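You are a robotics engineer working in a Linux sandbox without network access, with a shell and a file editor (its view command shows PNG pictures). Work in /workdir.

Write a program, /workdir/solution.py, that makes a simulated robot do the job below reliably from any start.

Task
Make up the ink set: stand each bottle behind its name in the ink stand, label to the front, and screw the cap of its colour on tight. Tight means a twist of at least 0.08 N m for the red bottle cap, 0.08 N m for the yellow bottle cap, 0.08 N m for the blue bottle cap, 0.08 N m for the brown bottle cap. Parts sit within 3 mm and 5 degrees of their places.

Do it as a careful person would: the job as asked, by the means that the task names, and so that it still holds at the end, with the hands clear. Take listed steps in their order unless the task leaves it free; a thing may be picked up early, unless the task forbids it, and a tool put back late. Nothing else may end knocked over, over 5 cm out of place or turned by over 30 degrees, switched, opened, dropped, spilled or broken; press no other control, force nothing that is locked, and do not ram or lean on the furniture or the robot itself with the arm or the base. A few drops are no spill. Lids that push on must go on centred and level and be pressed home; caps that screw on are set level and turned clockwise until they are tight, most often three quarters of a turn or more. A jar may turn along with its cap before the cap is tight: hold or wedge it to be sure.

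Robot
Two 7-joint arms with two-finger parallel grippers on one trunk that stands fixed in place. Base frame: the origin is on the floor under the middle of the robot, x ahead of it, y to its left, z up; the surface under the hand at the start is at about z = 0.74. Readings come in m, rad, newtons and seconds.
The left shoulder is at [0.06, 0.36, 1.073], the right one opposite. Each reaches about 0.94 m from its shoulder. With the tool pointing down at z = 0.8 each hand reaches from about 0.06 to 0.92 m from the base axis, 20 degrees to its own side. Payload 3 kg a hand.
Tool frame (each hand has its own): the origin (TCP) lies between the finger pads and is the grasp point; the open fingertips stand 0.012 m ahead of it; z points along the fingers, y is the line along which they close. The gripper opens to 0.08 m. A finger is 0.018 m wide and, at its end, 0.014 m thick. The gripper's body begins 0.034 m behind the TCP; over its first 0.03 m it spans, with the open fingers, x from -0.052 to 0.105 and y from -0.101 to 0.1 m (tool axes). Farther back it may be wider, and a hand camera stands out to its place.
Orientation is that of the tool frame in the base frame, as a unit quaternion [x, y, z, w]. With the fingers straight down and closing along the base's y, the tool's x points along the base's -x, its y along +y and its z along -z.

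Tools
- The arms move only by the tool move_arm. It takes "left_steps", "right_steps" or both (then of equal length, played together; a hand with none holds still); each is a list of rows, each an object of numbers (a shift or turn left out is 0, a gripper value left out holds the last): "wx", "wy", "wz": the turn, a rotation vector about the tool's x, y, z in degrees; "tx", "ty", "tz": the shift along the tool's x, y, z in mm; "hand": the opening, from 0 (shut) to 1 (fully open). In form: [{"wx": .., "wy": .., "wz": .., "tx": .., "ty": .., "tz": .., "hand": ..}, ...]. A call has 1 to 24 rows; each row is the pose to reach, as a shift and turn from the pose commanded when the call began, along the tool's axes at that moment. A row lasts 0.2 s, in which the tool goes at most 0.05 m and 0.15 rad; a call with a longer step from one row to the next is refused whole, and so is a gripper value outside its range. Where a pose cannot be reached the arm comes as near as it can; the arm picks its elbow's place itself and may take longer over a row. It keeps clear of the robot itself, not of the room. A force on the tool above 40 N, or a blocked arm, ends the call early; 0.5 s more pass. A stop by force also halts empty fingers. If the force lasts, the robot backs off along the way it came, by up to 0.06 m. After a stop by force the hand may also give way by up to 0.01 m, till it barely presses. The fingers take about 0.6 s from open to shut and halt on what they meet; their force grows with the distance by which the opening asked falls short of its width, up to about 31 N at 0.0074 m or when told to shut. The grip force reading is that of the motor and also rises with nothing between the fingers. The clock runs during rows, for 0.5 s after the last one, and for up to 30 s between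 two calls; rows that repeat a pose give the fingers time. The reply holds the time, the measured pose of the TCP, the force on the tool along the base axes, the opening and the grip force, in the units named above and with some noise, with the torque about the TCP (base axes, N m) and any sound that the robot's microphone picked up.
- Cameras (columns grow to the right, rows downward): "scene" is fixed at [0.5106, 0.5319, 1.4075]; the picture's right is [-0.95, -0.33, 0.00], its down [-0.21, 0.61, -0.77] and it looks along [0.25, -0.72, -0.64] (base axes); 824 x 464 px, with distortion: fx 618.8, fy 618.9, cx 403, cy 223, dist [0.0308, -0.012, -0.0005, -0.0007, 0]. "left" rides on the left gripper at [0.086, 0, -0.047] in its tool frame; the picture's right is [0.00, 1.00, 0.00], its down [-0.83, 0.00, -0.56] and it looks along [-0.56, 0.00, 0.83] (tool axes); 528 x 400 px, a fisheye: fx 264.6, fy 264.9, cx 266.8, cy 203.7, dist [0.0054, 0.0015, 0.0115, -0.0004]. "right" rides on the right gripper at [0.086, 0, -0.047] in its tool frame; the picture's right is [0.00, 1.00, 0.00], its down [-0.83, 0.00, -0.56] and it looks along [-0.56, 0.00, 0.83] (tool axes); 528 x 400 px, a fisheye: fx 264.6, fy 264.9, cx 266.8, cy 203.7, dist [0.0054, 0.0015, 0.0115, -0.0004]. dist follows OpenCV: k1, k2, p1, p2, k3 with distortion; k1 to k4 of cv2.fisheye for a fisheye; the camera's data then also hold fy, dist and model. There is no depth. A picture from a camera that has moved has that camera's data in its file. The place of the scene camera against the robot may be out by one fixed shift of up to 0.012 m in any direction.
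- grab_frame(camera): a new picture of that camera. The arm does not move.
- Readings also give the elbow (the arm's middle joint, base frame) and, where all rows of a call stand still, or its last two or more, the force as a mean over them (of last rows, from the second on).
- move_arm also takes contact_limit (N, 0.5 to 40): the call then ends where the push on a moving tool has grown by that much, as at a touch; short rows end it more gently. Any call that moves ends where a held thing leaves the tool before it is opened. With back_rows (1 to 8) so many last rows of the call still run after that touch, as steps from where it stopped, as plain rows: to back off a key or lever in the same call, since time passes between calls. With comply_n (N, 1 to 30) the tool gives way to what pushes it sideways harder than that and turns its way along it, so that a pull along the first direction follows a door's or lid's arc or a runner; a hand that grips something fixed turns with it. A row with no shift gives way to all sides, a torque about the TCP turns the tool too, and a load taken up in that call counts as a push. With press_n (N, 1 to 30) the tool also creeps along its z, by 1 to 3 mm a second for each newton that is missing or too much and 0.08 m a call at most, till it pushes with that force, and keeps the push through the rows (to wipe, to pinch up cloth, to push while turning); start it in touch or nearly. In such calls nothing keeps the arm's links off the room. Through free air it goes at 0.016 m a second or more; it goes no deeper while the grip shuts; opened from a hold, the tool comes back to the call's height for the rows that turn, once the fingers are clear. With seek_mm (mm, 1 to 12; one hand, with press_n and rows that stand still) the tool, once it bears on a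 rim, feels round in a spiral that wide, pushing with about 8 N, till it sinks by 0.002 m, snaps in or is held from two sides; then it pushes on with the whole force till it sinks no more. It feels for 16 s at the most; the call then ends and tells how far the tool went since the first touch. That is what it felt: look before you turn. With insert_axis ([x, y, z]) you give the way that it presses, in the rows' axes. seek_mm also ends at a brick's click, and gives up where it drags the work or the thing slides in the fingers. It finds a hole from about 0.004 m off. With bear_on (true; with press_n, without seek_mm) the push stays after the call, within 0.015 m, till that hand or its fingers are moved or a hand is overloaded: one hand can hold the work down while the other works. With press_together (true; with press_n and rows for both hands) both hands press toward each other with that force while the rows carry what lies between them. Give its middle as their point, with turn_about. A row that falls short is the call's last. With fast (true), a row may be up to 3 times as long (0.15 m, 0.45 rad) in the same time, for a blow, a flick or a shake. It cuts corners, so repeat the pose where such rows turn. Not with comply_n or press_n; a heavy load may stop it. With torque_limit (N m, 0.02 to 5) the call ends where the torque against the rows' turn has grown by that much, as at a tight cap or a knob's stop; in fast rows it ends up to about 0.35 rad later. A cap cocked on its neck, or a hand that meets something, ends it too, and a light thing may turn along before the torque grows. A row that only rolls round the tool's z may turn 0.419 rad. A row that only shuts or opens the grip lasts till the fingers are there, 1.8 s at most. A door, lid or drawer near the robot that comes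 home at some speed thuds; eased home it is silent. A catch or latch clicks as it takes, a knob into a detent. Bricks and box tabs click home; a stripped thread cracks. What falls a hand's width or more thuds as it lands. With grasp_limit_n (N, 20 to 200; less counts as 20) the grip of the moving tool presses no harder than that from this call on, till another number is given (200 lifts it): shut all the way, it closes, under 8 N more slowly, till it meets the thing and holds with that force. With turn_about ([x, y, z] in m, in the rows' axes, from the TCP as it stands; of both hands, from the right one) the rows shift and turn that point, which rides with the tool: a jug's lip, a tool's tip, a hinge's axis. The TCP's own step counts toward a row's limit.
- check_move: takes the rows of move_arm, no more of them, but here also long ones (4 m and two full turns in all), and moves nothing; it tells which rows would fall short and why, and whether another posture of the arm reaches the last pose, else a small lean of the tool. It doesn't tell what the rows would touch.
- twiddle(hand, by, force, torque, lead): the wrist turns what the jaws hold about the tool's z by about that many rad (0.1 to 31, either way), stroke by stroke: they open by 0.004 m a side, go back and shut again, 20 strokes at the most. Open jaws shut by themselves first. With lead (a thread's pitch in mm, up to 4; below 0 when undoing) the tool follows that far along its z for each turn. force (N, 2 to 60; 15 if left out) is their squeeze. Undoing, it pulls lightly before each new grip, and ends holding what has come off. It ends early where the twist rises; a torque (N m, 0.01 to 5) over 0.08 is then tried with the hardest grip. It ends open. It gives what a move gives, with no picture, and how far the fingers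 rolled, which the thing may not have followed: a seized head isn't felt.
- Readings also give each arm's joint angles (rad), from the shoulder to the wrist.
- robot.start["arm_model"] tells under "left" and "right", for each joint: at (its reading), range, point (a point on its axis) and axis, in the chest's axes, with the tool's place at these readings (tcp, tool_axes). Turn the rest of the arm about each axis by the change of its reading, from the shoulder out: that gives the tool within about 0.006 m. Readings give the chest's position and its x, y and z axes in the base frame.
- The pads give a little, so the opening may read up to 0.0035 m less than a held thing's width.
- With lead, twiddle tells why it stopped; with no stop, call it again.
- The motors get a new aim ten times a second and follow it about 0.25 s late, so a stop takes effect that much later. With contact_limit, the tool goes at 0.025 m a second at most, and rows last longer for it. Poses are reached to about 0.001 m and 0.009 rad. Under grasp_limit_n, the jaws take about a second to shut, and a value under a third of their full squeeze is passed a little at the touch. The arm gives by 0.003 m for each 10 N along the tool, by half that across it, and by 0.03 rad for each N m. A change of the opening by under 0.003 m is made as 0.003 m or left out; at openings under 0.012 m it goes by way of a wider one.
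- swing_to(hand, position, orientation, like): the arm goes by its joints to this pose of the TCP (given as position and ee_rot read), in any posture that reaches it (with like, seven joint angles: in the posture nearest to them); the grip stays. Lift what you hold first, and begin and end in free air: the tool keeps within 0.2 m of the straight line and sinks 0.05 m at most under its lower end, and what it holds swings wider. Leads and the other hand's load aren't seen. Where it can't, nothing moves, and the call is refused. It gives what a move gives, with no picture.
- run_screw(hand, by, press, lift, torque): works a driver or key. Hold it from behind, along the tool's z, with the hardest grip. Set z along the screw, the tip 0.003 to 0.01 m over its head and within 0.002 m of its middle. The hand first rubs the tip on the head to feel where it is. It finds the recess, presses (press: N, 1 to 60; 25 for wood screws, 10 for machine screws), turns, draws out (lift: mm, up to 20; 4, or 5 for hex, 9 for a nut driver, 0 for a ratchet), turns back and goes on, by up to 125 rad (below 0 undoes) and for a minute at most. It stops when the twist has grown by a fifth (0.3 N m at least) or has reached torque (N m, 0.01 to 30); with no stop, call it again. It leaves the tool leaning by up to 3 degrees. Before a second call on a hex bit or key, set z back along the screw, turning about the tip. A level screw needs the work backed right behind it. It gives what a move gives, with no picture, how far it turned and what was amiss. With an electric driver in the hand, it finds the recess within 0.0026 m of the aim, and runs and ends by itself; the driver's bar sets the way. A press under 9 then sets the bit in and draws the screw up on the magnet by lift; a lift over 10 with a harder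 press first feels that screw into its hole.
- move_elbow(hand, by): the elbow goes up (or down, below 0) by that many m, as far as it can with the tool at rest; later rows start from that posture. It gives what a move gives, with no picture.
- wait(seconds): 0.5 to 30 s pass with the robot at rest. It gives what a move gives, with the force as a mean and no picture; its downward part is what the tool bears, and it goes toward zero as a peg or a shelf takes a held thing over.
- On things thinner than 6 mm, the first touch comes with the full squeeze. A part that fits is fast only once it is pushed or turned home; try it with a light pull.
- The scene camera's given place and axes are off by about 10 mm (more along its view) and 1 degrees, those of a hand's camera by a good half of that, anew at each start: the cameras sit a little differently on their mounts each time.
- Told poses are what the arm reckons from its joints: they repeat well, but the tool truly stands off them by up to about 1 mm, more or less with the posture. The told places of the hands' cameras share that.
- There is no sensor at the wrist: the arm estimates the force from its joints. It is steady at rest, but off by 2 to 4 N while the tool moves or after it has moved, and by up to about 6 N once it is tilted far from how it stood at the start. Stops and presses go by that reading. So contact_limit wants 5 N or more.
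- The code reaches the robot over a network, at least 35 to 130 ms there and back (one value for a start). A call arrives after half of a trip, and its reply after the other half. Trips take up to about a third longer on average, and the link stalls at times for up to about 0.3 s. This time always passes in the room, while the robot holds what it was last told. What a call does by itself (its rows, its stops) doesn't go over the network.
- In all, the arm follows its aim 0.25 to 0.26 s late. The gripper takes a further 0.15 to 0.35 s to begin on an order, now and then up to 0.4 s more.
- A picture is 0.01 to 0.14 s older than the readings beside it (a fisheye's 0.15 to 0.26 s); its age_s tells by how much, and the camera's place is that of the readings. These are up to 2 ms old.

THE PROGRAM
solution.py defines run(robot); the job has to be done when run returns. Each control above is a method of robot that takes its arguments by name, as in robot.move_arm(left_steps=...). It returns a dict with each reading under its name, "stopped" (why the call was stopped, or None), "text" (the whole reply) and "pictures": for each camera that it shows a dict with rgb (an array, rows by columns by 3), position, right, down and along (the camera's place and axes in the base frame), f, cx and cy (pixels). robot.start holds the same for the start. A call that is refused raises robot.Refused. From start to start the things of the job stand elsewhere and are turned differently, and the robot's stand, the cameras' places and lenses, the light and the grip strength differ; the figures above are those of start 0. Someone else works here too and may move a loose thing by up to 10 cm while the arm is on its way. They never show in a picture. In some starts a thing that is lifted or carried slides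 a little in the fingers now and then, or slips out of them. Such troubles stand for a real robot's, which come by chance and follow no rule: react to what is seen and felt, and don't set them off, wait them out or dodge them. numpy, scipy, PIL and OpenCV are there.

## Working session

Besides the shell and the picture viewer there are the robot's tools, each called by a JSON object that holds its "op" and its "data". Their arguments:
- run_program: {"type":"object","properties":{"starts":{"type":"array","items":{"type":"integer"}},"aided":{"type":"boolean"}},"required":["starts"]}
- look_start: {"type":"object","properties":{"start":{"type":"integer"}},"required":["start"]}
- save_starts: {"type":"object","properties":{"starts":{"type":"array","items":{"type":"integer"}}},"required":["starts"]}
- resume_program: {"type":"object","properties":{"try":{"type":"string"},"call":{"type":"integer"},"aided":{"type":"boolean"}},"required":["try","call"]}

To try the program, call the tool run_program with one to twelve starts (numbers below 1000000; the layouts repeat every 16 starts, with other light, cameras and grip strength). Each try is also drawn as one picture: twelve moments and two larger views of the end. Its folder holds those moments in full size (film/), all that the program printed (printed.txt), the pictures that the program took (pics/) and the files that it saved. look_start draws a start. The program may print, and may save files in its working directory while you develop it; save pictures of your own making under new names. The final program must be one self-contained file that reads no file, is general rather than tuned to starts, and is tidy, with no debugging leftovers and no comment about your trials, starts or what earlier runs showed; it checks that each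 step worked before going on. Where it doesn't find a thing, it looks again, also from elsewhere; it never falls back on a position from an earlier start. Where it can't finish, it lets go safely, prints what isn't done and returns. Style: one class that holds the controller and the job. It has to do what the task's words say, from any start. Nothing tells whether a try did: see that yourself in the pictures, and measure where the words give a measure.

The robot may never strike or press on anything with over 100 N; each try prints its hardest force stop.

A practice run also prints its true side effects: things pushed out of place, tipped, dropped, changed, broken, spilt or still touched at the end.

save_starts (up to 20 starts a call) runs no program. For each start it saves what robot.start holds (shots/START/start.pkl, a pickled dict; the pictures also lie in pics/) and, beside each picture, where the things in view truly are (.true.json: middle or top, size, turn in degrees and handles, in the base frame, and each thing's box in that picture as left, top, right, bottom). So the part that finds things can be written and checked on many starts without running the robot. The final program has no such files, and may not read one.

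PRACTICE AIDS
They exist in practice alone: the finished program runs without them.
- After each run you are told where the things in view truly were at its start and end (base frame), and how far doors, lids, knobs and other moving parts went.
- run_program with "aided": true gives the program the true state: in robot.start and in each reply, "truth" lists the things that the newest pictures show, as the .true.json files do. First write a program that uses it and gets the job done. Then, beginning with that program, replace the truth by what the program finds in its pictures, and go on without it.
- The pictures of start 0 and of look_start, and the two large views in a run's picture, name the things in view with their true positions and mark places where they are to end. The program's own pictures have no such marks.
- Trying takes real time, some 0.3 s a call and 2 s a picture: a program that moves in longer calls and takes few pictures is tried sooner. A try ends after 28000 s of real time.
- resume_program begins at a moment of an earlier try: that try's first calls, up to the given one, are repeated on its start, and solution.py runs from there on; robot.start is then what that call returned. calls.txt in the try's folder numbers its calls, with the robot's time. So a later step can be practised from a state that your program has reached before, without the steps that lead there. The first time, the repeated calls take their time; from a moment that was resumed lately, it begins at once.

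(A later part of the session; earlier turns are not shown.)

```bash
cd /workdir && cat src/a_head.py src/b_see.py
```

```text
"""Make up the ink set: stand four bottles in their pockets and screw their caps on.

Lengths are in metres and angles in degrees. A hand pose is the array
[x, y, z, azimuth, lean, roll]: the fingers point down, are leant outward by `lean`
toward `azimuth`, and `roll` (0 or 180) puts the camera behind or ahead of them.
A box is an array of four rows: its middle and its three half axes.
"""
from itertools import permutations, product
from types import SimpleNamespace

import cv2
import numpy as np
from scipy.spatial.transform import Rotation

ARMS = {"left": 1, "right": -1}
SHOULDERS = {arm: np.array([0.06, 0.36 * side, 1.073]) for arm, side in ARMS.items()}
COLOURS = ("red", "yellow", "blue", "brown")

BENCH = 0.740
STAND_TOP = BENCH + 0.028
POCKET_FLOOR = BENCH + 0.008
POCKET_WIDTH = 0.037
POCKET_PITCH = 0.052
BOTTLE_HEIGHT = 0.070
SHOULDER_HEIGHT = 0.056
CAP_RADIUS = 0.014
CAP_HEIGHT = 0.016
CAP_BEVEL = 0.0006
CAP_RESTING = POCKET_FLOOR + 0.063
CAP_HOME = POCKET_FLOOR + 0.057
THREAD_PITCH = 0.003

# A spread tells how freely a fit may shift a thing (ahead, across, up) and turn it (about these).
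ON_BENCH = (0.003, 0.003, 0, 0, 0, 4)
AT_HOME = (0.0007, 0.0007, 0.0015, 0, 0, 2)
# Per kind of thing: the height of the fingertips over its foot when it is gripped, the opening
# for coming and going, the opening that is read while it is held, its spread in the fingers,
# and the least tilt in them that a picture tells for sure.
GRIPS = {
    "bottle": SimpleNamespace(tips=0.0565, opening=0.042, width=0.019,
                              spread=(0.002, 0.0007, 0.002, 0, 0, 4), tilt=3),
    "cap": SimpleNamespace(tips=0.002, opening=0.046, width=0.027,
                           spread=(0.0008, 0.0007, 0.0012, 0, 0, 0), tilt=7),
}
# Radius, foot and top of what is round on them: a bottle's white stopper, a cap as a whole.
CYLINDERS = {"bottle": (0.00735, SHOULDER_HEIGHT, BOTTLE_HEIGHT),
             "cap": (0.01385, 0.0004, CAP_HEIGHT)}
# A load counts as seated when it comes to rest no farther than this above its place.
SEATED = 0.0035
STROKE_OPENING = 0.037
CLEARANCE = 0.0025
LEANS = (0, 8, 15, 21, 27, 33, 39, 44)
TOUCH = 7
# The twist in N m that a cap has to bear to count as tight, with a margin over the 0.08 asked.
TIGHT = 0.11
TRIES = 8
# How far a load may sink in the fingers; it is carried that much clear of what lies below.
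SAG = 0.014
# Offsets ahead of the hand and across it for one try after another at a pocket or neck.
NUDGES = 0.0013 * np.array([(0, 0, 0), (0, 0, 0), (1, 0, 0), (-1, 0, 0), (0, 1, 0), (0, -1, 0),
                            (2, 0, 0), (-2, 0, 0)])
# Small turns and shifts that ease a bottle past the rim of its pocket.
EASING = np.array([(x, y, -0.002, turn, 0, 0) for x, y, turn in (
    (0, 0, 2.5), (0, 0, -2.5), (0.001, 0, 0), (0, 0.001, 0), (-0.001, 0, 0), (0, -0.001, 0),
    (0, 0, 0))])

# A tone is a colour against the grey of the bench, in logarithms:
# its brightness, red less green, and green less blue.
TONES = {
    "bottle": {"red": (-0.8, 0.65, 0.13), "yellow": (-0.5, 0.18, 0.88),
               "blue": (-0.8, -0.13, -0.23), "brown": (-1.0, 0.16, 0.21)},
    "cap": {"red": (-0.45, 0.95, 0.08), "yellow": (0.0, 0.2, 1.25),
            "blue": (-0.37, -0.24, -0.41), "brown": (-0.58, 0.27, 0.19)},
}


def unit(vectors):
    return vectors / (np.linalg.norm(vectors, axis=-1, keepdims=True) + 1e-12)


def wrap(angle):
    return (angle + 180) % 360 - 180


def bearing(vectors):
    return np.degrees(np.arctan2(vectors[..., 1], vectors[..., 0]))


def raised(pose, height):
    return pose + np.array([0, 0, height, 0, 0, 0])


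def orientation(poses):
    angles = poses[..., 3:] * (1, -1, 1) + (0, 180, 0)
    return Rotation.from_euler("ZYZ", angles, degrees=True).as_matrix()


def between(poses, step, turn):
    """Poses along the straight lines through the given ones, the first left out."""
    path = []
    for start, end in zip(poses, poses[1:]):
        change = end - start
        count = int(max(np.linalg.norm(change[:3]) / step, abs(change[3:]).sum() / turn)) + 1
        path.extend(np.linspace(start, end, count + 1)[1:])


def turn_z(angle):
    cos, sin = np.cos(np.radians(angle)), np.sin(np.radians(angle))
    return np.array([[cos, -sin, 0], [sin, cos, 0], [0, 0, 1]])


def lattice(xs, ys, zs):
    """All points with these coordinates; a single value makes no axis of the result."""
    return np.stack(np.meshgrid(xs, ys, zs, indexing="ij"), -1).squeeze()


def box(low, high):
    low, high = np.array(low), np.array(high)
    return np.vstack([(low + high) / 2, np.diag(high - low) / 2])


def moved(boxes, place, axes):
    """The boxes carried to a place and turned; several places give several sets."""
    turned = np.asarray(boxes) @ np.swapaxes(axes, -1, -2)[..., None, :, :]
    return turned + place[..., None, None, :] * [[1], [0], [0], [0]]


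def separation(sets, others):
    """For each set of boxes, a lower bound of its distance from the other boxes."""
    mine, theirs = np.broadcast_arrays(sets[:, :, None], others)
    apart = theirs[..., 0, :] - mine[..., 0, :]
    halves = np.concatenate([mine[..., 1:, :], theirs[..., 1:, :]], -2)

    def gap(ways, apart, halves):
        extent = abs(ways @ np.swapaxes(halves, -1, -2)).sum(-1)
        return (abs(ways @ apart[..., None])[..., 0] - extent).max(-1)

    gaps = gap(unit(halves), apart, halves)
    near = gaps < 0.02
    crossed = np.cross(halves[near][:, :3, None], halves[near][:, None, 3:]).reshape(-1, 9, 3)
    gaps[near] = np.maximum(gaps[near], gap(unit(crossed), apart[near], halves[near]))
    return gaps.min((1, 2))


def rectangle(middle, half_a, half_b, inset, step=0.003):
    """Points on a rectangle's sides, each with its tangent and its outward direction."""
    half_a, half_b, sides = np.array(half_a), np.array(half_b), []
    for out, along in ((half_a, half_b), (-half_a, half_b), (half_b, half_a), (-half_b, half_a)):
        length = np.linalg.norm(along)
        for share in np.linspace(-1, 1, 4 + int(length / step)) * (1 - inset / length):
            sides.append([middle + out + share * along, unit(along), unit(out)])
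    return np.array(sides)


def line(start, end, outward):
    """Points on the middle part of a line, each with its tangent and the outward direction."""
    points = np.linspace(start, end, 9)[2:-2]
    return np.stack(np.broadcast_arrays(points, unit(points[1] - points[0]), outward), 1)


def arc(radius, height, angles):
    """Points on a level circle, each with its tangent and its outward direction."""
    out = np.stack([np.cos(angles), np.sin(angles), 0 * angles], -1)
    return np.stack([radius * out + (0, 0, height), np.cross((0, 0, 1), out), out], 1)


def silhouette(kind, eye):
    """The outline of a stopper or a cap as it shows from the eye, with a cap's near top edge."""
    radius, low, high = CYLINDERS[kind]
    toward = np.arctan2(eye[1], eye[0])
    flank = np.arccos(min(radius / (np.hypot(*eye[:2]) + 1e-9), 1))
    sides = arc(radius, 0, toward + np.repeat([flank, -flank], 4))
    sides[:, 0, 2] = np.tile(np.linspace(low + 0.003, high - 0.003, 4), 2)
    sides[:, 1] = (0, 0, 1)
    near = toward + flank * np.linspace(-0.9, 0.9, 14)
    far = toward + np.pi + (np.pi - flank) * np.linspace(-0.9, 0.9, 14)
    rim = far if eye[2] > high else near
    if kind == "cap":
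        top = arc(radius - CAP_BEVEL, high, np.append(rim, near))
    else:
        top = arc(radius, high, rim)
    if eye[2] <= high:
        top[:, 2] = (0, 0, 1)
    return np.vstack([sides, arc(radius, low, near), top])


def placed(edges, place, axes):
    result = edges @ axes.T
    result[:, 0] += place
    return result


STAND_EDGES = np.vstack(
    [rectangle((0, 0, 0), (0.0298, 0, 0), (0, 0.111, 0), 0.0015)]
    + [rectangle((0, slot * POCKET_PITCH, 0), (POCKET_WIDTH / 2, 0, 0),
                 (0, POCKET_WIDTH / 2, 0), 0.003) * [[1], [1], [-1]]
       for slot in (1.5, 0.5, -0.5, -1.5)])
LABEL_EDGES = rectangle((-0.0177, 0, 0.037), (0, 0.01405, 0), (0, 0, 0.00793), 0.0015, 0.0015)
# The outline of the dark pad on a shut finger, in the tool's frame.
PAD_EDGES = np.vstack([
    line((-0.0074, 0.00764, -0.00634), (0.0102, 0.00874, -0.00492), (0, -0.5, 1)),
    line((0.0102, 0.00874, -0.00492), (0.00715, 0.00985, 0.01074), (0, -1, 0)),
    line((0.00715, 0.00985, 0.01074), (0.0061, 0.001, 0.01136), (0, 0, -1)),
    line((-0.0074, 0.00764, -0.00634), (-0.0109, 0.0009, -0.0046), (1, 0, 1))])


class InkSetJob:
    """The controller of both arms and the job itself."""

    def __init__(self, robot):
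        self.robot = robot
        self.state = robot.start
        self.aim = {arm: self.tool(arm) for arm in ARMS}
        self.pose = {arm: np.array([*place, bearing(-axes[:, 0]), 0, 0])
                     for arm, (place, axes) in self.aim.items()}
        self.mount = {arm: np.zeros(6) for arm in ARMS}
        self.grey = {}
        self.stand = None
        self.leaflet = None
        self.slots = {}
        self.things = {
            (kind, colour): SimpleNamespace(kind=kind, colour=colour, stage="loose", foot=None,
                                            heading=None, seen_from=np.inf, tries=0)
            for kind, colour in product(GRIPS, COLOURS)}
        self.held = None

    # ---------------------------------------------------------------- the scene as boxes

    def on_stand(self, points):
        """From the stand's frame (x to its back, y to its left, z from the floor) to the base."""
        return np.asarray(points) @ turn_z(self.stand[3]).T + (*self.stand[:2], 0)

    def off_stand(self, points):
        return (points - np.array([*self.stand[:2], 0])) @ turn_z(self.stand[3])

    def pocket(self, colour, height):
        return self.on_stand((0, self.slots[colour] * POCKET_PITCH, height))

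    @staticmethod
    def hand_boxes(opening):
        """Fingers, body and, last of all, the camera, in the tool's frame."""
        half = opening / 2
        finger = np.array([box((-0.009, half, -0.012), (0.009, half + 0.0145, 0.012)),
                           box((-0.009, half + 0.008, -0.017), (0.009, half + 0.02, -0.01)),
                           box((-0.0105, half + 0.009, -0.036), (0.0105, half + 0.026, -0.016))])
        return np.array([*finger, *finger * (1, -1, 1),
                         box((-0.053, -0.102, -0.13), (0.033, 0.102, -0.034)),
                         box((0.033, -0.025, -0.09), (0.107, 0.025, -0.034))])

    @staticmethod
    def thing_boxes(thing, spare=0.0):
        """A bottle or cap in its own frame, whose origin is the middle of its foot."""
        if thing.kind == "cap":
            tiers = [(CAP_RADIUS, 0, CAP_HEIGHT)]
        else:
            half = 0.0255 if thing.heading is None else 0.018
            tiers = [(half, 0, SHOULDER_HEIGHT), (0.011, SHOULDER_HEIGHT, BOTTLE_HEIGHT)]
        return np.array([box((-half - spare, -half - spare, low),
                             (half + spare, half + spare, high + spare))
                         for half, low, high in tiers])

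    def obstacles(self, without=(), spare=0.003):
        """The bench, what is fixed on it, and the bottles and caps whose places are known."""
        fixed = [box((-0.3, -1, 0.6), (0.5, 1, BENCH - 0.002)),
                 box((-0.03, -0.111, BENCH), (0.03, 0.111, STAND_TOP)),
                 box((-0.046, 0.096, BENCH), (0.046, 0.142, POCKET_FLOOR)),
                 box((-0.046, -0.142, BENCH), (0.046, -0.096, POCKET_FLOOR)),
                 box((-0.005, 0.33, BENCH), (0.06, 0.8, BENCH + 0.085))]
        boxes = [moved(fixed, self.on_stand((0, 0, 0)), turn_z(self.stand[3]))]
        if self.leaflet is not None:
            boxes.append(self.leaflet)
        for thing in self.things.values():
            if thing.foot is None or thing.stage == "held" or any(thing is t for t in without):
                continue
            loose = thing.stage == "loose"
            boxes.append(moved(self.thing_boxes(thing, spare * loose), thing.foot,
                               turn_z(thing.heading or 0)))
        return np.vstack(boxes)

    # ---------------------------------------------------------------- pictures

    def look(self, arm):
        picture = self.robot.grab_frame(camera=arm)["pictures"][arm]
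        axes = np.array([picture["right"], picture["down"], picture["along"]]).T
        view = SimpleNamespace(
            arm=arm, rgb=picture["rgb"].astype(np.float32), place=np.array(picture["position"]),
            axes=Rotation.from_matrix(axes).as_matrix(), dist=picture["dist"],
            focal=np.array([picture["f"], picture["fy"]]),
            centre=np.array([picture["cx"], picture["cy"]]),
            hand=moved(self.hand_boxes(self.opening(arm))[:-1], *self.tool(arm)))
        if self.stand is not None:
            self.balance(view)
        return view

    def balance(self, view):
        """Give the view its tones: brightness and two colour differences against the bench."""
        spots = self.on_stand(lattice(np.arange(-0.21, 0.03, 0.01), np.arange(-0.28, 0.25, 0.01),
                                      BENCH)).reshape(-1, 3)
        spots = spots[self.visible(view, spots, self.obstacles())]
        if len(spots) > 30:
            self.grey[view.arm] = np.median(self.sample(view.rgb, self.project(view, spots)), 0)
        smooth = cv2.GaussianBlur(view.rgb, (0, 0), 0.7)
        logs = np.log(smooth / self.grey.get(view.arm, 110) + 0.05)
        view.tones = np.dstack([logs.mean(-1), -np.diff(logs)]).astype(np.float32)

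    def camera(self, view):
        """The camera's place and axes, corrected for the way it sits on its mount."""
        mount = self.mount[view.arm]
        return (view.place + view.axes @ mount[:3],
                view.axes @ Rotation.from_rotvec(mount[3:]).as_matrix())

    def project(self, view, points):
        eye, axes = self.camera(view)
        local = (points - eye) @ axes
        across = np.hypot(local[..., 0], local[..., 1]) + 1e-12
        angle = np.arctan2(across, local[..., 2])
        radius = angle * np.polyval([*view.dist[::-1], 1], np.minimum(angle, 1.3) ** 2)
        return local[..., :2] * (radius / across)[..., None] * view.focal + view.centre

    @staticmethod
    def sample(image, pixels):
        flat = pixels.astype(np.float32).reshape(-1, 2)
        padded = np.pad(flat, ((0, 1024 - len(flat) % 1024), (0, 0))).reshape(-1, 1024, 2)
        values = cv2.remap(image, padded, None, cv2.INTER_LINEAR, borderMode=cv2.BORDER_REPLICATE)
        return values.reshape(-1, 3)[:len(flat)].reshape(*pixels.shape[:-1], 3)

    def tones(self, view, points):
        return self.sample(view.tones, self.project(view, points))

    def visible(self, view, points, screens=()):
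        """Which points are in the picture and hidden by neither the hand nor the screens."""
        pixels = self.project(view, points)
        height, width = view.rgb.shape[:2]
        seen = ((pixels > 4) & (pixels < (width - 5, height - 5))).all(-1)
< truncated lines 337-425 >
...ey=lambda match: match[0])

    def fit_mount(self, views, pads):
        """Fit how a camera sits on its mount to the stand and to the pads in its pictures.

        The pads ride with the camera. The stand may seem shifted from one view to the next,
        as the arm's own error differs with its posture. Tells whether the fit is sound.
        """
        stands = [SimpleNamespace(**vars(view), shift=10 + 3 * index)
                  for index, view in enumerate(views)]
        fingers = [SimpleNamespace(**{**vars(view), "hand": (), "shift": None, "edges": edges})
                   for view, edges in zip(views, pads)]

        def model(values, view):
            self.mount[view.arm] = values[4:10]
            if view.shift is None:
                return view.edges
            return placed(STAND_EDGES, values[:3] + values[view.shift:][:3], turn_z(values[3]))

        spread = np.array([0.008, 0.008, 0.0001, 2] + [0.005] * 3 + [0.012] * 3
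                          + [0.0007, 0.0007, 0.0003] * len(views))
        values = np.append(self.stand, np.zeros(len(spread) - 4))
        channel = (0.6, 0.3, 0.1)
        rigid = np.append(spread[:10], spread[10:] / 100)
        fits = [self.fit(stands, model, values + np.pad(shift, (0, len(values) - 2)), rigid,
                         (20, 16, 12, 8, 6), channel)
                for shift in ((0, 0), (0.01, 0), (-0.01, 0), (0, 0.01), (0, -0.01))]
        values, _ = max(fits, key=lambda fit: fit[1].sum())
        values, matched = self.fit(stands + fingers * 3, model, values, spread,
                                   (12, 10, 8, 6, 5, 4, 3, 3), channel)
        self.mount[views[0].arm] = values[4:10]
        sound = (matched.sum() > 600 and matched.mean() > 0.7
                 and matched[-sum(map(len, pads)):].mean() > 0.5)
        if sound:
            self.stand = np.array([*values[:2], STAND_TOP, values[3]])
        return sound

    def refit_stand(self, view):
        """Measure the stand anew from where the hand is, which cancels the arm's own error.

        Gives how much higher than its true height the stand seems from here.
        """
        stand, matched = self.fit(
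            [view], lambda values, _: placed(STAND_EDGES, values[:3], turn_z(values[3])),
            self.stand, (0.0012, 0.0012, 0.001, 0.5), (6, 4, 3, 2, 2), (0.7, 0.3, 0), self.screens())
        if matched.sum() < 30 or matched.mean() < 0.6:
            return 0
        self.stand = np.array([*stand[:2], STAND_TOP, stand[3]])
        return stand[2] - STAND_TOP

    def screens(self, without=()):
        """What may hide something else, the load of the hand included."""
        boxes = self.obstacles(without, spare=0.001)
        if self.held and not any(self.held.thing is thing for thing in without):
            load = moved(self.thing_boxes(self.held.thing, 0.002), *self.load_frame())
            boxes = np.vstack([boxes, load])
        return boxes

    def read_tags(self, views):
        """Tell from the coloured name tags which pocket is meant for which ink."""
        slots = (1.5, 0.5, -0.5, -1.5)
        tones = []
        for slot in slots:
            tag = self.on_stand(lattice(-0.024, slot * POCKET_PITCH + np.linspace(-0.01, 0.01, 7),
                                        STAND_TOP))
            tones.append(np.median(np.vstack([self.tones(view, tag[self.visible(view, tag)])
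                                              for view in views]), 0))
        order = min(permutations(COLOURS), key=lambda order: sum(
            self.mismatch(tone, "cap", colour) for tone, colour in zip(tones, order)))
        self.slots = dict(zip(order, slots))

    def locate_leaflet(self, views):
        """Find the foot of the white leaflet that leans back behind the stand."""
        area = lattice(np.arange(0, 0.2, 0.003), np.arange(-0.45, 0.45, 0.003), BENCH)
        template = np.zeros((12, 160), np.float32)
        template[:, 10:-10] = -1
        template[6:] = -0.5
        template[6:, 10:-10] = 1
        matches = []
        for yaw in range(-20, 21, 2):
            points = self.on_stand(area @ turn_z(yaw).T)
            white = np.zeros(area.shape[:2], np.float32)
            for view in views:
                tones = self.tones(view, points)
                plain = np.hypot(tones[..., 1], tones[..., 2]) < 0.2
                white += (np.clip(tones[..., 0] - 0.2, -0.2, 0.2) * plain
                          * self.visible(view, points))
            scores = cv2.matchTemplate(white, template, cv2.TM_CCORR)
            row, column = np.unravel_index(scores.argmax(), scores.shape)
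            matches.append((scores[row, column], points[row + 5, column + 80], yaw))
        _, foot, yaw = max(matches, key=lambda match: match[0])
        slant = Rotation.from_euler("ZY", (self.stand[3] + yaw, 25), degrees=True).as_matrix()
        self.leaflet = moved([box((-0.004, -0.23, 0), (0.03, 0.23, 0.31))], foot, slant)

    # ---------------------------------------------------------------- bottles and caps

    @staticmethod
    def mismatch(tones, kind, colour):
        """How far tones are from that of an ink or a cap, in units of its usual variation."""
        usual = np.array(TONES[kind][colour])
        variation = (0.25, 0.06, 0.07) + abs(usual) * (0, 0.15, 0.15)
        return np.linalg.norm((tones - usual) / variation, axis=-1)

    def colour_at(self, view, kind, foot, screens):
        """The colour of the ink or the cap that would stand here, or None if it is none."""
        across = np.linspace(-0.009, 0.009, 6)
        heights = (0.008, 0.042) if kind == "bottle" else (0.002, 0.014)
        inside = foot + lattice(across, across, np.linspace(*heights, 6))
        tones = self.tones(view, inside[self.visible(view, inside, screens)])
        if len(tones) < 120:
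            return None
        if kind == "bottle":
            # Glass mirrors the room, so only the deepest tones are the ink's own.
            depth = np.argsort(tones[:, 0] - 0.6 * np.hypot(tones[:, 1], tones[:, 2]))
            tones = tones[depth[:len(tones) // 3]]
        misses = [self.mismatch(tones.mean(0), kind, colour) for colour in COLOURS]
        return COLOURS[np.argmin(misses)] if min(misses) < 3 else None

    def fit_thing(self, view, kind, foot, axes, spread, search, screens, label=False, azimuth=0):
        """Fit a cap, or a bottle's stopper or label, by shifting and turning it about its grip.

        The spread is that of three shifts and three turns in axes turned by the azimuth, and
        `search` is how far off the thing may be.
        """
        eye, frame = self.camera(view)[0], turn_z(azimuth)
        pivot = GRIPS[kind].tips + 0.008
        scale = view.focal[0] / np.linalg.norm(foot + (0, 0, pivot) - eye)
        reaches = np.maximum(np.geomspace(search, 0.001, 5) * scale, (3, 3, 2, 2, 2))

        def posed(values):
            turned = Rotation.from_rotvec(frame @ values[3:], degrees=True).as_matrix() @ axes
            return foot + frame @ values[:3] + pivot * (axes - turned)[:, 2], turned

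        def model(values, _):
            place, turned = posed(values)
            edges = LABEL_EDGES if label else silhouette(kind, (eye - place) @ turned)
            return placed(edges, place, turned)

        values, matched = self.fit([view], model, np.zeros(6), np.add(spread, 1e-7), reaches,
                                   (0.3, 0.35, 0.35) if kind == "bottle" else None, screens)
        place, turned = posed(values)
        return SimpleNamespace(foot=place, axes=turned, count=matched.sum(),
                               share=matched.sum() / max(len(matched), 1),
                               heading=bearing(turned[:, 0]) if kind == "bottle" else None)

    def measure(self, view, thing, foot, axes, spread):
        """Measure a thing that the hand is at, starting from a guess; None if it isn't there.

        The hand shades a bottle's stopper, so a bottle is measured by its label. With the label
        turned away, only the colour of its ink is checked.
        """
        screens = self.screens(without=[thing, self.things["bottle", thing.colour]])
        bottle = thing.kind == "bottle"
        if bottle and unit((foot - self.camera(view)[0])[:2]) @ axes[:2, 0] < 0.6:
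            guess = SimpleNamespace(foot=foot, axes=axes, heading=thing.heading, count=0, share=1)
            return guess if self.colour_at(view, "bottle", foot, screens) == thing.colour else None
        fit = self.fit_thing(view, thing.kind, foot, axes, spread, 0.003, screens, bottle,
                             self.pose[view.arm][3])
        return fit if fit.count >= 12 and fit.share >= 0.5 else None

    def measure_best(self, view, thing, feet, axes, spread):
        """The best of the measurements that start from these guesses, or None."""
        fits = [self.measure(view, thing, foot, axes, spread) for foot in feet]
        return max(filter(None, fits), key=lambda fit: fit.count, default=None)

    def measure_near(self, view, thing, foot, axes, spread, rises=0):
        """Measure a thing from a guess and, unless that fits well, from others around it."""
        fit = self.measure(view, thing, foot, axes, spread)
        if fit and fit.share > 0.65:
            return fit
        shifts = lattice((0, -0.003, 0.003), 0, rises).reshape(-1, 3)
        feet = foot + shifts @ turn_z(self.pose[view.arm][3]).T
        return self.measure_best(view, thing, feet, axes, spread)

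    def label_heading(self, view, foot, screens):
        """The heading of a bottle whose label shows (0: the label faces -x), or None."""
        across = np.linspace(-0.012, 0.012, 9)
        paper = lattice(-0.018, across, np.linspace(0.031, 0.043, 5))
        ink = lattice(-0.016, across, np.linspace(0.012, 0.026, 5))
        headings = bearing(foot - self.camera(view)[0]) + np.arange(-60, 61, 3)
        points = np.array([[paper, ink] @ turn_z(heading).T for heading in headings]) + foot
        tones = self.tones(view, points)
        light = np.clip(tones[..., 0] - np.hypot(tones[..., 1], tones[..., 2]) / 2, -0.6, 0.1)
        scores = -np.diff(light.mean((2, 3)))[:, 0]
        scores *= self.visible(view, points, screens).mean((1, 2, 3)) > 0.85
        if scores.max() < 0.3:
            return None
        fit = self.fit_thing(view, "bottle", foot, turn_z(headings[scores.argmax()]),
                             (0.0005, 0.0005, 0, 0, 0, 8), 0.002, screens, label=True)
        return fit.heading if fit.count > 24 and fit.share > 0.65 else None

    def in_sight(self, view, kind, feet, screens):
        """Whether things at these places would show near enough and steeply enough to judge."""
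        top = feet + (0, 0, CYLINDERS[kind][2])
        rays = self.camera(view)[0] - top
        distance = np.linalg.norm(rays, axis=-1)
        rim = top[..., None, :] + lattice((-0.008, 0.008), (-0.008, 0.008), 0).reshape(-1, 3)
        return ((distance < 0.4) & (rays[..., 2] > 0.4 * distance)
                & self.visible(view, rim, screens).all(-1))

    def candidates(self, view, thing, screens):
        """The places on the free bench where a thing may be, the likeliest first."""
        radius, low, high = CYLINDERS[thing.kind]
        feet = self.on_stand(lattice(np.arange(-0.27, 0.15, 0.002), np.arange(-0.42, 0.44, 0.002),
                                     BENCH))
        tones = np.array([self.tones(view, feet + (0, 0, height)) for height in (low, high)])
        if thing.kind == "bottle":
            values = np.clip((tones[..., 0] - [[[0.0]], [[0.2]]]) / 0.25, 0, 1)
            values *= np.hypot(tones[..., 1], tones[..., 2]) < 0.2
        else:
            usual = np.array(TONES["cap"][thing.colour])[1:]
            along = tones[..., 1:] @ unit(usual)
            aside = abs(tones[..., 1:] @ (unit(usual)[::-1] * (1, -1)))
            values = np.clip(1.5 * (along - aside) / np.linalg.norm(usual), 0, 1)
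        radii = np.hypot(*np.mgrid[-12:13, -12:13]) * 0.002
        disc, ring = radii <= radius, abs(radii - radius - 0.004) <= 0.003
        scores = cv2.filter2D(values.min(0), -1, disc / disc.sum() - ring / ring.sum())
        peaks = (scores > 0.2) & (scores == cv2.dilate(scores, np.ones((9, 9))))
        feet = feet[peaks][np.argsort(-scores[peaks])]
        free = (abs(self.off_stand(feet)[:, :2]) > (0.04, 0.148)).any(-1)
        for other in self.things.values():
            if other.foot is not None and other.stage != "held":
                free &= np.linalg.norm(feet - other.foot, axis=1) > 0.024
        return feet[free & self.in_sight(view, thing.kind, feet, screens)][:12]

    def recognise(self, view, thing, foot, screens, share):
        """The exact place of a thing if it stands at about this one, else None."""
        if self.colour_at(view, thing.kind, foot, screens) != thing.colour:
            return None
        fit = self.fit_thing(view, thing.kind, foot, np.eye(3), (0.003, 0.003, 0, 0, 0, 0),
                             0.004, screens)
        return fit.foot if fit.count >= 14 and fit.share >= share else None

    def note(self, view):
        """Bring the places of the loose things up to date with a picture."""
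        eye = self.camera(view)[0]
        loose = [thing for thing in self.things.values() if thing.stage == "loose"]
        for thing in loose:
            if thing.foot is None:
                continue
            screens = self.screens(without=[thing])
            distance = np.linalg.norm(thing.foot - eye)
            if not self.in_sight(view, thing.kind, thing.foot, screens):
                continue
            foot = self.recognise(view, thing, thing.foot, screens, 0.45)
            body = thing.foot + lattice((-0.014, 0.014), (-0.014, 0.014), 0.008)
            if foot is not None:
                self.record(view, thing, foot, screens)
            elif distance < 0.28 and self.visible(view, body, screens).all():
                thing.foot = thing.heading = None
        for thing in loose:
            if thing.foot is not None:
                continue
            screens = self.screens()
            for candidate in self.candidates(view, thing, screens):
                foot = self.recognise(view, thing, candidate, screens, 0.6)
                if foot is not None:
                    thing.seen_from = np.inf
                    self.record(view, thing, foot, screens)
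                    break

    def record(self, view, thing, foot, screens):
        """Take over a sighting unless an earlier one was much nearer."""
        distance = np.linalg.norm(foot - self.camera(view)[0])
        near = distance < max(thing.seen_from, 0.2)
        if near:
            thing.foot, thing.seen_from = foot, distance
        if thing.kind == "bottle" and distance < 0.33 and (near or thing.heading is None):
            heading = self.label_heading(view, foot, screens)
            thing.heading = thing.heading if heading is None else heading
```

```bash
cd /workdir && cat src/c_move.py src/e_run.py
```

```text
    # ---------------------------------------------------------------- moving

    def tool(self, arm):
        """The measured place and axes of a hand."""
        return (np.array(self.state[f"{arm}_position"]),
                Rotation.from_quat(self.state[f"{arm}_ee_rot"]).as_matrix())

    def opening(self, arm):
        return self.state[f"{arm}_opening"]

    def load_frame(self):
        """The foot and axes of the held thing in the base frame."""
        place, axes = self.tool(self.held.arm)
        return place + axes @ self.held.foot, axes @ self.held.axes

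    def move(self, arm, *goals, step=0.035, rest=2, **limits):
        """Move straight through the goals; tells whether the last was reached without a stop."""
        path = between([self.pose[arm], *goals], step, 8)
        path = np.vstack([path, *[path[-1]] * rest])
        for part in np.array_split(path, (len(path) + 19) // 20):
            place, axes = self.aim[arm]
            shifts = (part[:, :3] - place) @ axes * 1000
            turns = Rotation.from_matrix(axes.T @ orientation(part)).as_rotvec(degrees=True)
            rows = [dict(zip(("tx", "ty", "tz", "wx", "wy", "wz"), row))
                    for row in np.hstack([shifts, turns]).tolist()]
            self.state = self.robot.move_arm(**{f"{arm}_steps": rows}, **limits)
            if not self.follow(arm, part):
                return False
        if rest:
            self.trim(arm)
        return True

    def follow(self, arm, path):
        """Work out where on its path a call has left the hand; tells whether it ran in full."""
        stopped = self.state["stopped"]
        poses = between([self.pose[arm], *path], 0.0002, 0.2) if stopped else path[-1:]
        place, axes = self.tool(arm)
        turned = Rotation.from_matrix(axes.T @ orientation(poses)).magnitude()
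        errors = np.linalg.norm(poses[:, :3] - place, axis=1) + 0.05 * turned
        pose = poses[errors.argmin()]
        if stopped or errors.min() > 0.005:
            self.pose[arm], self.aim[arm] = np.append(place, pose[3:]), (place, axes)
            return False
        self.pose[arm], self.aim[arm] = pose, (pose[:3], orientation(pose))
        return True

    def shortfall(self, arm, axes_wanted):
        """The turn from the wanted axes to those of the hand, as a rotation vector."""
        return Rotation.from_matrix(self.tool(arm)[1] @ axes_wanted.T).as_rotvec(degrees=True)

    def trim(self, arm):
        """Have the next move make up for most of what a hand at rest in free air is off its aim."""
        place, axes = self.aim[arm]
        turn = Rotation.from_rotvec(0.6 * self.shortfall(arm, axes), degrees=True).as_matrix()
        self.aim[arm] = (place + 0.6 * (self.tool(arm)[0] - place), turn @ axes)

    def settle(self, arm, pose):
        """Go to a nearby pose in free air as exactly as the arm can."""
        for _ in range(3):
            self.move(arm, pose, step=0.01)
            if (np.linalg.norm((self.tool(arm)[0] - pose[:3])[:2]) < 0.0005
                    and np.linalg.norm(self.shortfall(arm, orientation(pose))) < 0.5):
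                break

    def grip(self, arm, opening, force=200):
        self.state = self.robot.move_arm(**{f"{arm}_steps": [{"hand": opening / 0.08}]},
                                         grasp_limit_n=force)

    def holds(self, arm, thing):
        return abs(self.opening(arm) - GRIPS[thing.kind].width) < 0.003

    @staticmethod
    def reachable(arm, poses, spare):
        """Which poses the arm can take up within its length and the range of its wrist."""
        axes = orientation(poses)
        fingers, ahead = axes[:, :, 2], -axes[:, :, 0]
        reach = poses[:, :3] - SHOULDERS[arm]
        outward = unit(reach - fingers * (reach * fingers).sum(1, keepdims=True))
        wrist = reach - 0.207 * fingers - 0.088 * outward
        span = np.linalg.norm(wrist, axis=1)
        forearm = np.arccos(np.clip((span ** 2 + 0.0476) / (0.7856 * span), -1, 1))
        bend = np.degrees(np.arctan2((wrist * outward).sum(1), (wrist * fingers).sum(1)) - forearm)
        twist = np.degrees(np.arctan2((np.cross(ahead, outward) * fingers).sum(1),
                                      (ahead * outward).sum(1)))
        rough = poses[:, 3] - poses[:, 5] - bearing(reach)
        twist = ARMS[arm] * (rough + wrap(twist - rough))
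        return ((span < 0.7175 - 0.0045 * spare) & (bend > -18 + 3 * spare)
                & (abs(twist + 45) < 159 - 6 * spare))

    def possible(self, arm, poses, boxes, obstacles, spare=0):
        """Which poses are in reach and keep boxes that ride with the hand clear of obstacles."""
        fine = self.reachable(arm, poses, spare)
        if fine.any():
            chosen = poses[fine]
            sets = moved(boxes, chosen[:, :3], orientation(chosen))
            fine[fine] = separation(sets, obstacles) > CLEARANCE
        return fine

    def route(self, arm, goal):
        """The lowest clear way to a pose (up, across and down), or None."""
        boxes, obstacles = self.hand_boxes(self.opening(arm)), self.obstacles(spare=0.005)
        if self.held:
            feet = self.held.foot - np.outer((0, SAG - CLEARANCE), self.held.axes[:, 2])
            boxes = np.vstack([boxes, *moved(self.thing_boxes(self.held.thing), feet, self.held.axes)])
        start = self.pose[arm]
        lowest = max(start[2], goal[2])
        if not self.held or any(thing.foot is None for thing in self.things.values()
                                if thing.kind == "bottle" and thing.stage == "loose"):
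            lowest = 0.865 + 0.03 * bool(self.held)
        detours = lattice(*[np.linspace(-0.12, 0.12, 7)] * 2, 0).reshape(-1, 3)
        detours = np.pad(detours[np.argsort(np.linalg.norm(detours, axis=1))], ((0, 0), (0, 3)))
        for height in lowest + np.array([0, 0.02, 0.045, 0.07, 0.12]):
            up, over = (raised(end, max(height - end[2], 0)) for end in (start, goal))
            if not self.possible(arm, np.array([up, over]), boxes, obstacles).all():
                continue
            middles = (up + over) / 2 + detours
            for middle in middles[self.possible(arm, middles, boxes, obstacles)]:
                path = between([up, middle, over], 0.012, 5)
                if self.possible(arm, path, boxes, obstacles).all():
                    return up, middle, over, goal
        return None

    def travel(self, arm, goal):
        """Bring a hand to a pose by a clear way, the other one parked; tells whether it did."""
        if not all(self.park(other) for other in ARMS if other != arm):
            return False
        way = self.route(arm, goal)
        return way is not None and self.move(arm, *way, step=0.02 if self.held else 0.035)

    def park(self, arm):
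        """Take a hand up and aside; tells whether it is there."""
        rest = np.array([0.5, 0.48 * ARMS[arm], 1.05, 0, 0, 0])
        for _ in range(3):
            if np.linalg.norm(self.pose[arm] - rest) < 0.02:
                return True
            way = self.route(arm, rest) if self.stand is not None else None
            self.move(arm, *way or (raised(self.pose[arm], 0.08), rest))
        return False

    # ---------------------------------------------------------------- planning

    @staticmethod
    def grip_poses(kind, foot, angles):
        """Poses with these angles in which the fingers hold a thing that stands on `foot`."""
        lean = np.radians(angles[:, 1])
        poses = np.hstack([np.tile(foot, (len(angles), 1)), angles])
        poses[:, 2] += GRIPS[kind].tips + 0.012 * np.cos(lean) + 0.009 * np.sin(lean)
        return poses

    def around_home(self, thing):
        """The obstacles for a hand at a thing in its place, where its own bottle is none."""
        return self.obstacles(without=[thing, self.things["bottle", thing.colour]], spare=0)

    def grips_at(self, arm, thing, foot, heading, at_home):
        """All the poses in which an arm can grip a thing, were it to stand here."""
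        opening = STROKE_OPENING if at_home else GRIPS[thing.kind].opening
        obstacles = self.around_home(thing) if at_home else self.obstacles(without=[thing])
        rolls = (0,) if thing.kind == "bottle" else (0, 180 * ARMS[arm])
        angles = lattice(heading + np.arange(-400, 401, 10), LEANS, rolls).reshape(-1, 3)
        off = abs(angles[:, 0] - bearing(foot - SHOULDERS[arm]))
        poses = self.grip_poses(thing.kind, foot, angles[off < np.where(angles[:, 1], 65, 200)])
        fine = self.possible(arm, poses, self.hand_boxes(opening), obstacles, spare=1)
        return poses[fine & self.reachable(arm, raised(poses, 0.06), 0.5)]

    def station(self, thing, foot, heading, fixed=False):
        """A place where a thing is picked up or put down, with each arm's grips there."""
        return SimpleNamespace(foot=foot, heading=heading, fixed=fixed, grips={
            arm: self.grips_at(arm, thing, foot, heading, fixed) for arm in ARMS})

    def best_transfer(self, thing, source, target):
        """The most upright way for one hand to take a thing between two stations, or None."""
        least_lean = max(np.vstack(list(end.grips.values()))[:, 4].min(initial=90)
                         for end in (source, target))
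        plans = []
        for arm in ARMS:
            picks, puts = np.broadcast_arrays(source.grips[arm][:, None], target.grips[arm])
            fine = (picks[..., 4:] == puts[..., 4:]).all(-1) & (picks[..., 4] < least_lean + 18)
            costs = picks[..., 4] + abs(picks[..., 5]) / 8
            for poses in (picks, puts):
                costs += abs(poses[..., 3] - bearing(poses[..., :3] - SHOULDERS[arm])) / 15
                costs += 40 * np.maximum(-ARMS[arm] * poses[..., 1], 0)
            if thing.kind == "bottle":
                # The label has to face the camera for the bottle to be measured in the hand.
                aside = wrap(picks[..., 3] - source.heading)
                fine &= abs(wrap(puts[..., 3] - target.heading - aside)) < 1
                fine &= (abs(aside) < 35) | (not target.fixed)
                costs += np.minimum(abs(aside), 90) / 6 + 10 * (abs(aside) > 35)
            if fine.any():
                best = costs[fine].argmin()
                plans.append(SimpleNamespace(
                    thing=thing, arm=arm, cost=costs[fine][best], source=source, target=target,
                    pick=picks[fine][best], put=puts[fine][best]))
        return min(plans, key=lambda plan: plan.cost, default=None)

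    def free_spots(self, thing):
        """Places in front of the stand where there is room to put a thing down."""
        spots = self.on_stand(lattice(np.arange(-0.18, -0.06, 0.02), np.arange(-0.22, 0.23, 0.02),
                                      BENCH)).reshape(-1, 3)
        room = moved([box((-0.045, -0.045, 0.003), (0.045, 0.045, 0.03))], spots, np.eye(3))
        return spots[separation(room, self.obstacles(without=[thing])) > 0]

    def home(self, thing):
        height = POCKET_FLOOR if thing.kind == "bottle" else CAP_RESTING
        return self.station(thing, self.pocket(thing.colour, height), self.stand[3], fixed=True)

    def plan_by_spot(self, thing, source, target):
        """Plan to put a thing down where a new grip, or the other hand, can take it on."""
        spots = self.free_spots(thing)
        lengths = sum(np.linalg.norm(spots - end.foot, axis=1) for end in (source, target))
        plans = []
        for spot in spots[np.argsort(lengths)]:
            stop = self.station(thing, spot, target.heading)
            first = self.best_transfer(thing, source, stop)
            second = self.best_transfer(thing, stop, target)
            if first and second:
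                first.cost += second.cost
                plans.append(first)
            if len(plans) == 10:
                break
        return min(plans, key=lambda plan: plan.cost, default=None)

    def plan_aside(self, thing, source):
        """Plan to put a thing down far from the middle of the stand, out of the way."""
        spots = self.free_spots(thing)
        for spot in spots[np.argsort(-abs(self.off_stand(spots)[:, 1]))]:
            plan = self.best_transfer(thing, source, self.station(thing, spot, self.stand[3]))
            if plan:
                return plan
        return None

    def plan(self, things):
        """The next transfer for one of the things: home if it can be, else by way of the bench."""
        things = sorted(things, key=lambda thing: (thing.tries, abs(self.off_stand(thing.foot)[1])))
        options = [(thing, self.station(thing, thing.foot, thing.heading or 0), self.home(thing))
                   for thing in things]
        for planner in (self.best_transfer, self.plan_by_spot):
            for thing, source, target in options:
                if all(any(map(len, end.grips.values())) for end in (source, target)):
                    plan = planner(thing, source, target)
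                    if plan:
                        return plan
        return self.plan_aside(*options[0][:2]) if len(options) > 1 else None

    def plan_strokes(self, cap):
        """The arm, and the first and last pose, of the widest clockwise stroke on a cap."""
        foot = self.pocket(cap.colour, CAP_HOME + 0.0025)
        strokes = []
        for arm in ARMS:
            poses = self.grips_at(arm, cap, foot, 0, at_home=True)
            known = {tuple(pose[3:]) for pose in poses}
            for start in poses:
                sweep = 0
                while sweep < 120 and (start[3] - sweep - 10, *start[4:]) in known:
                    sweep += 10
                off = abs(start[3] - sweep / 2 - bearing(foot - SHOULDERS[arm]))
                if sweep:
                    cost = 1500 / sweep + start[4] + abs(start[5]) / 8 + off / 10
                    end = start - (0, 0, THREAD_PITCH * sweep / 360, sweep, 0, 0)
                    strokes.append((cost, arm, start, end))
        if not strokes:
            raise RuntimeError(f"no room to turn the {cap.colour} cap")
        return min(strokes, key=lambda stroke: stroke[0])[1:]


def run(robot):
    InkSetJob(robot).run()
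```

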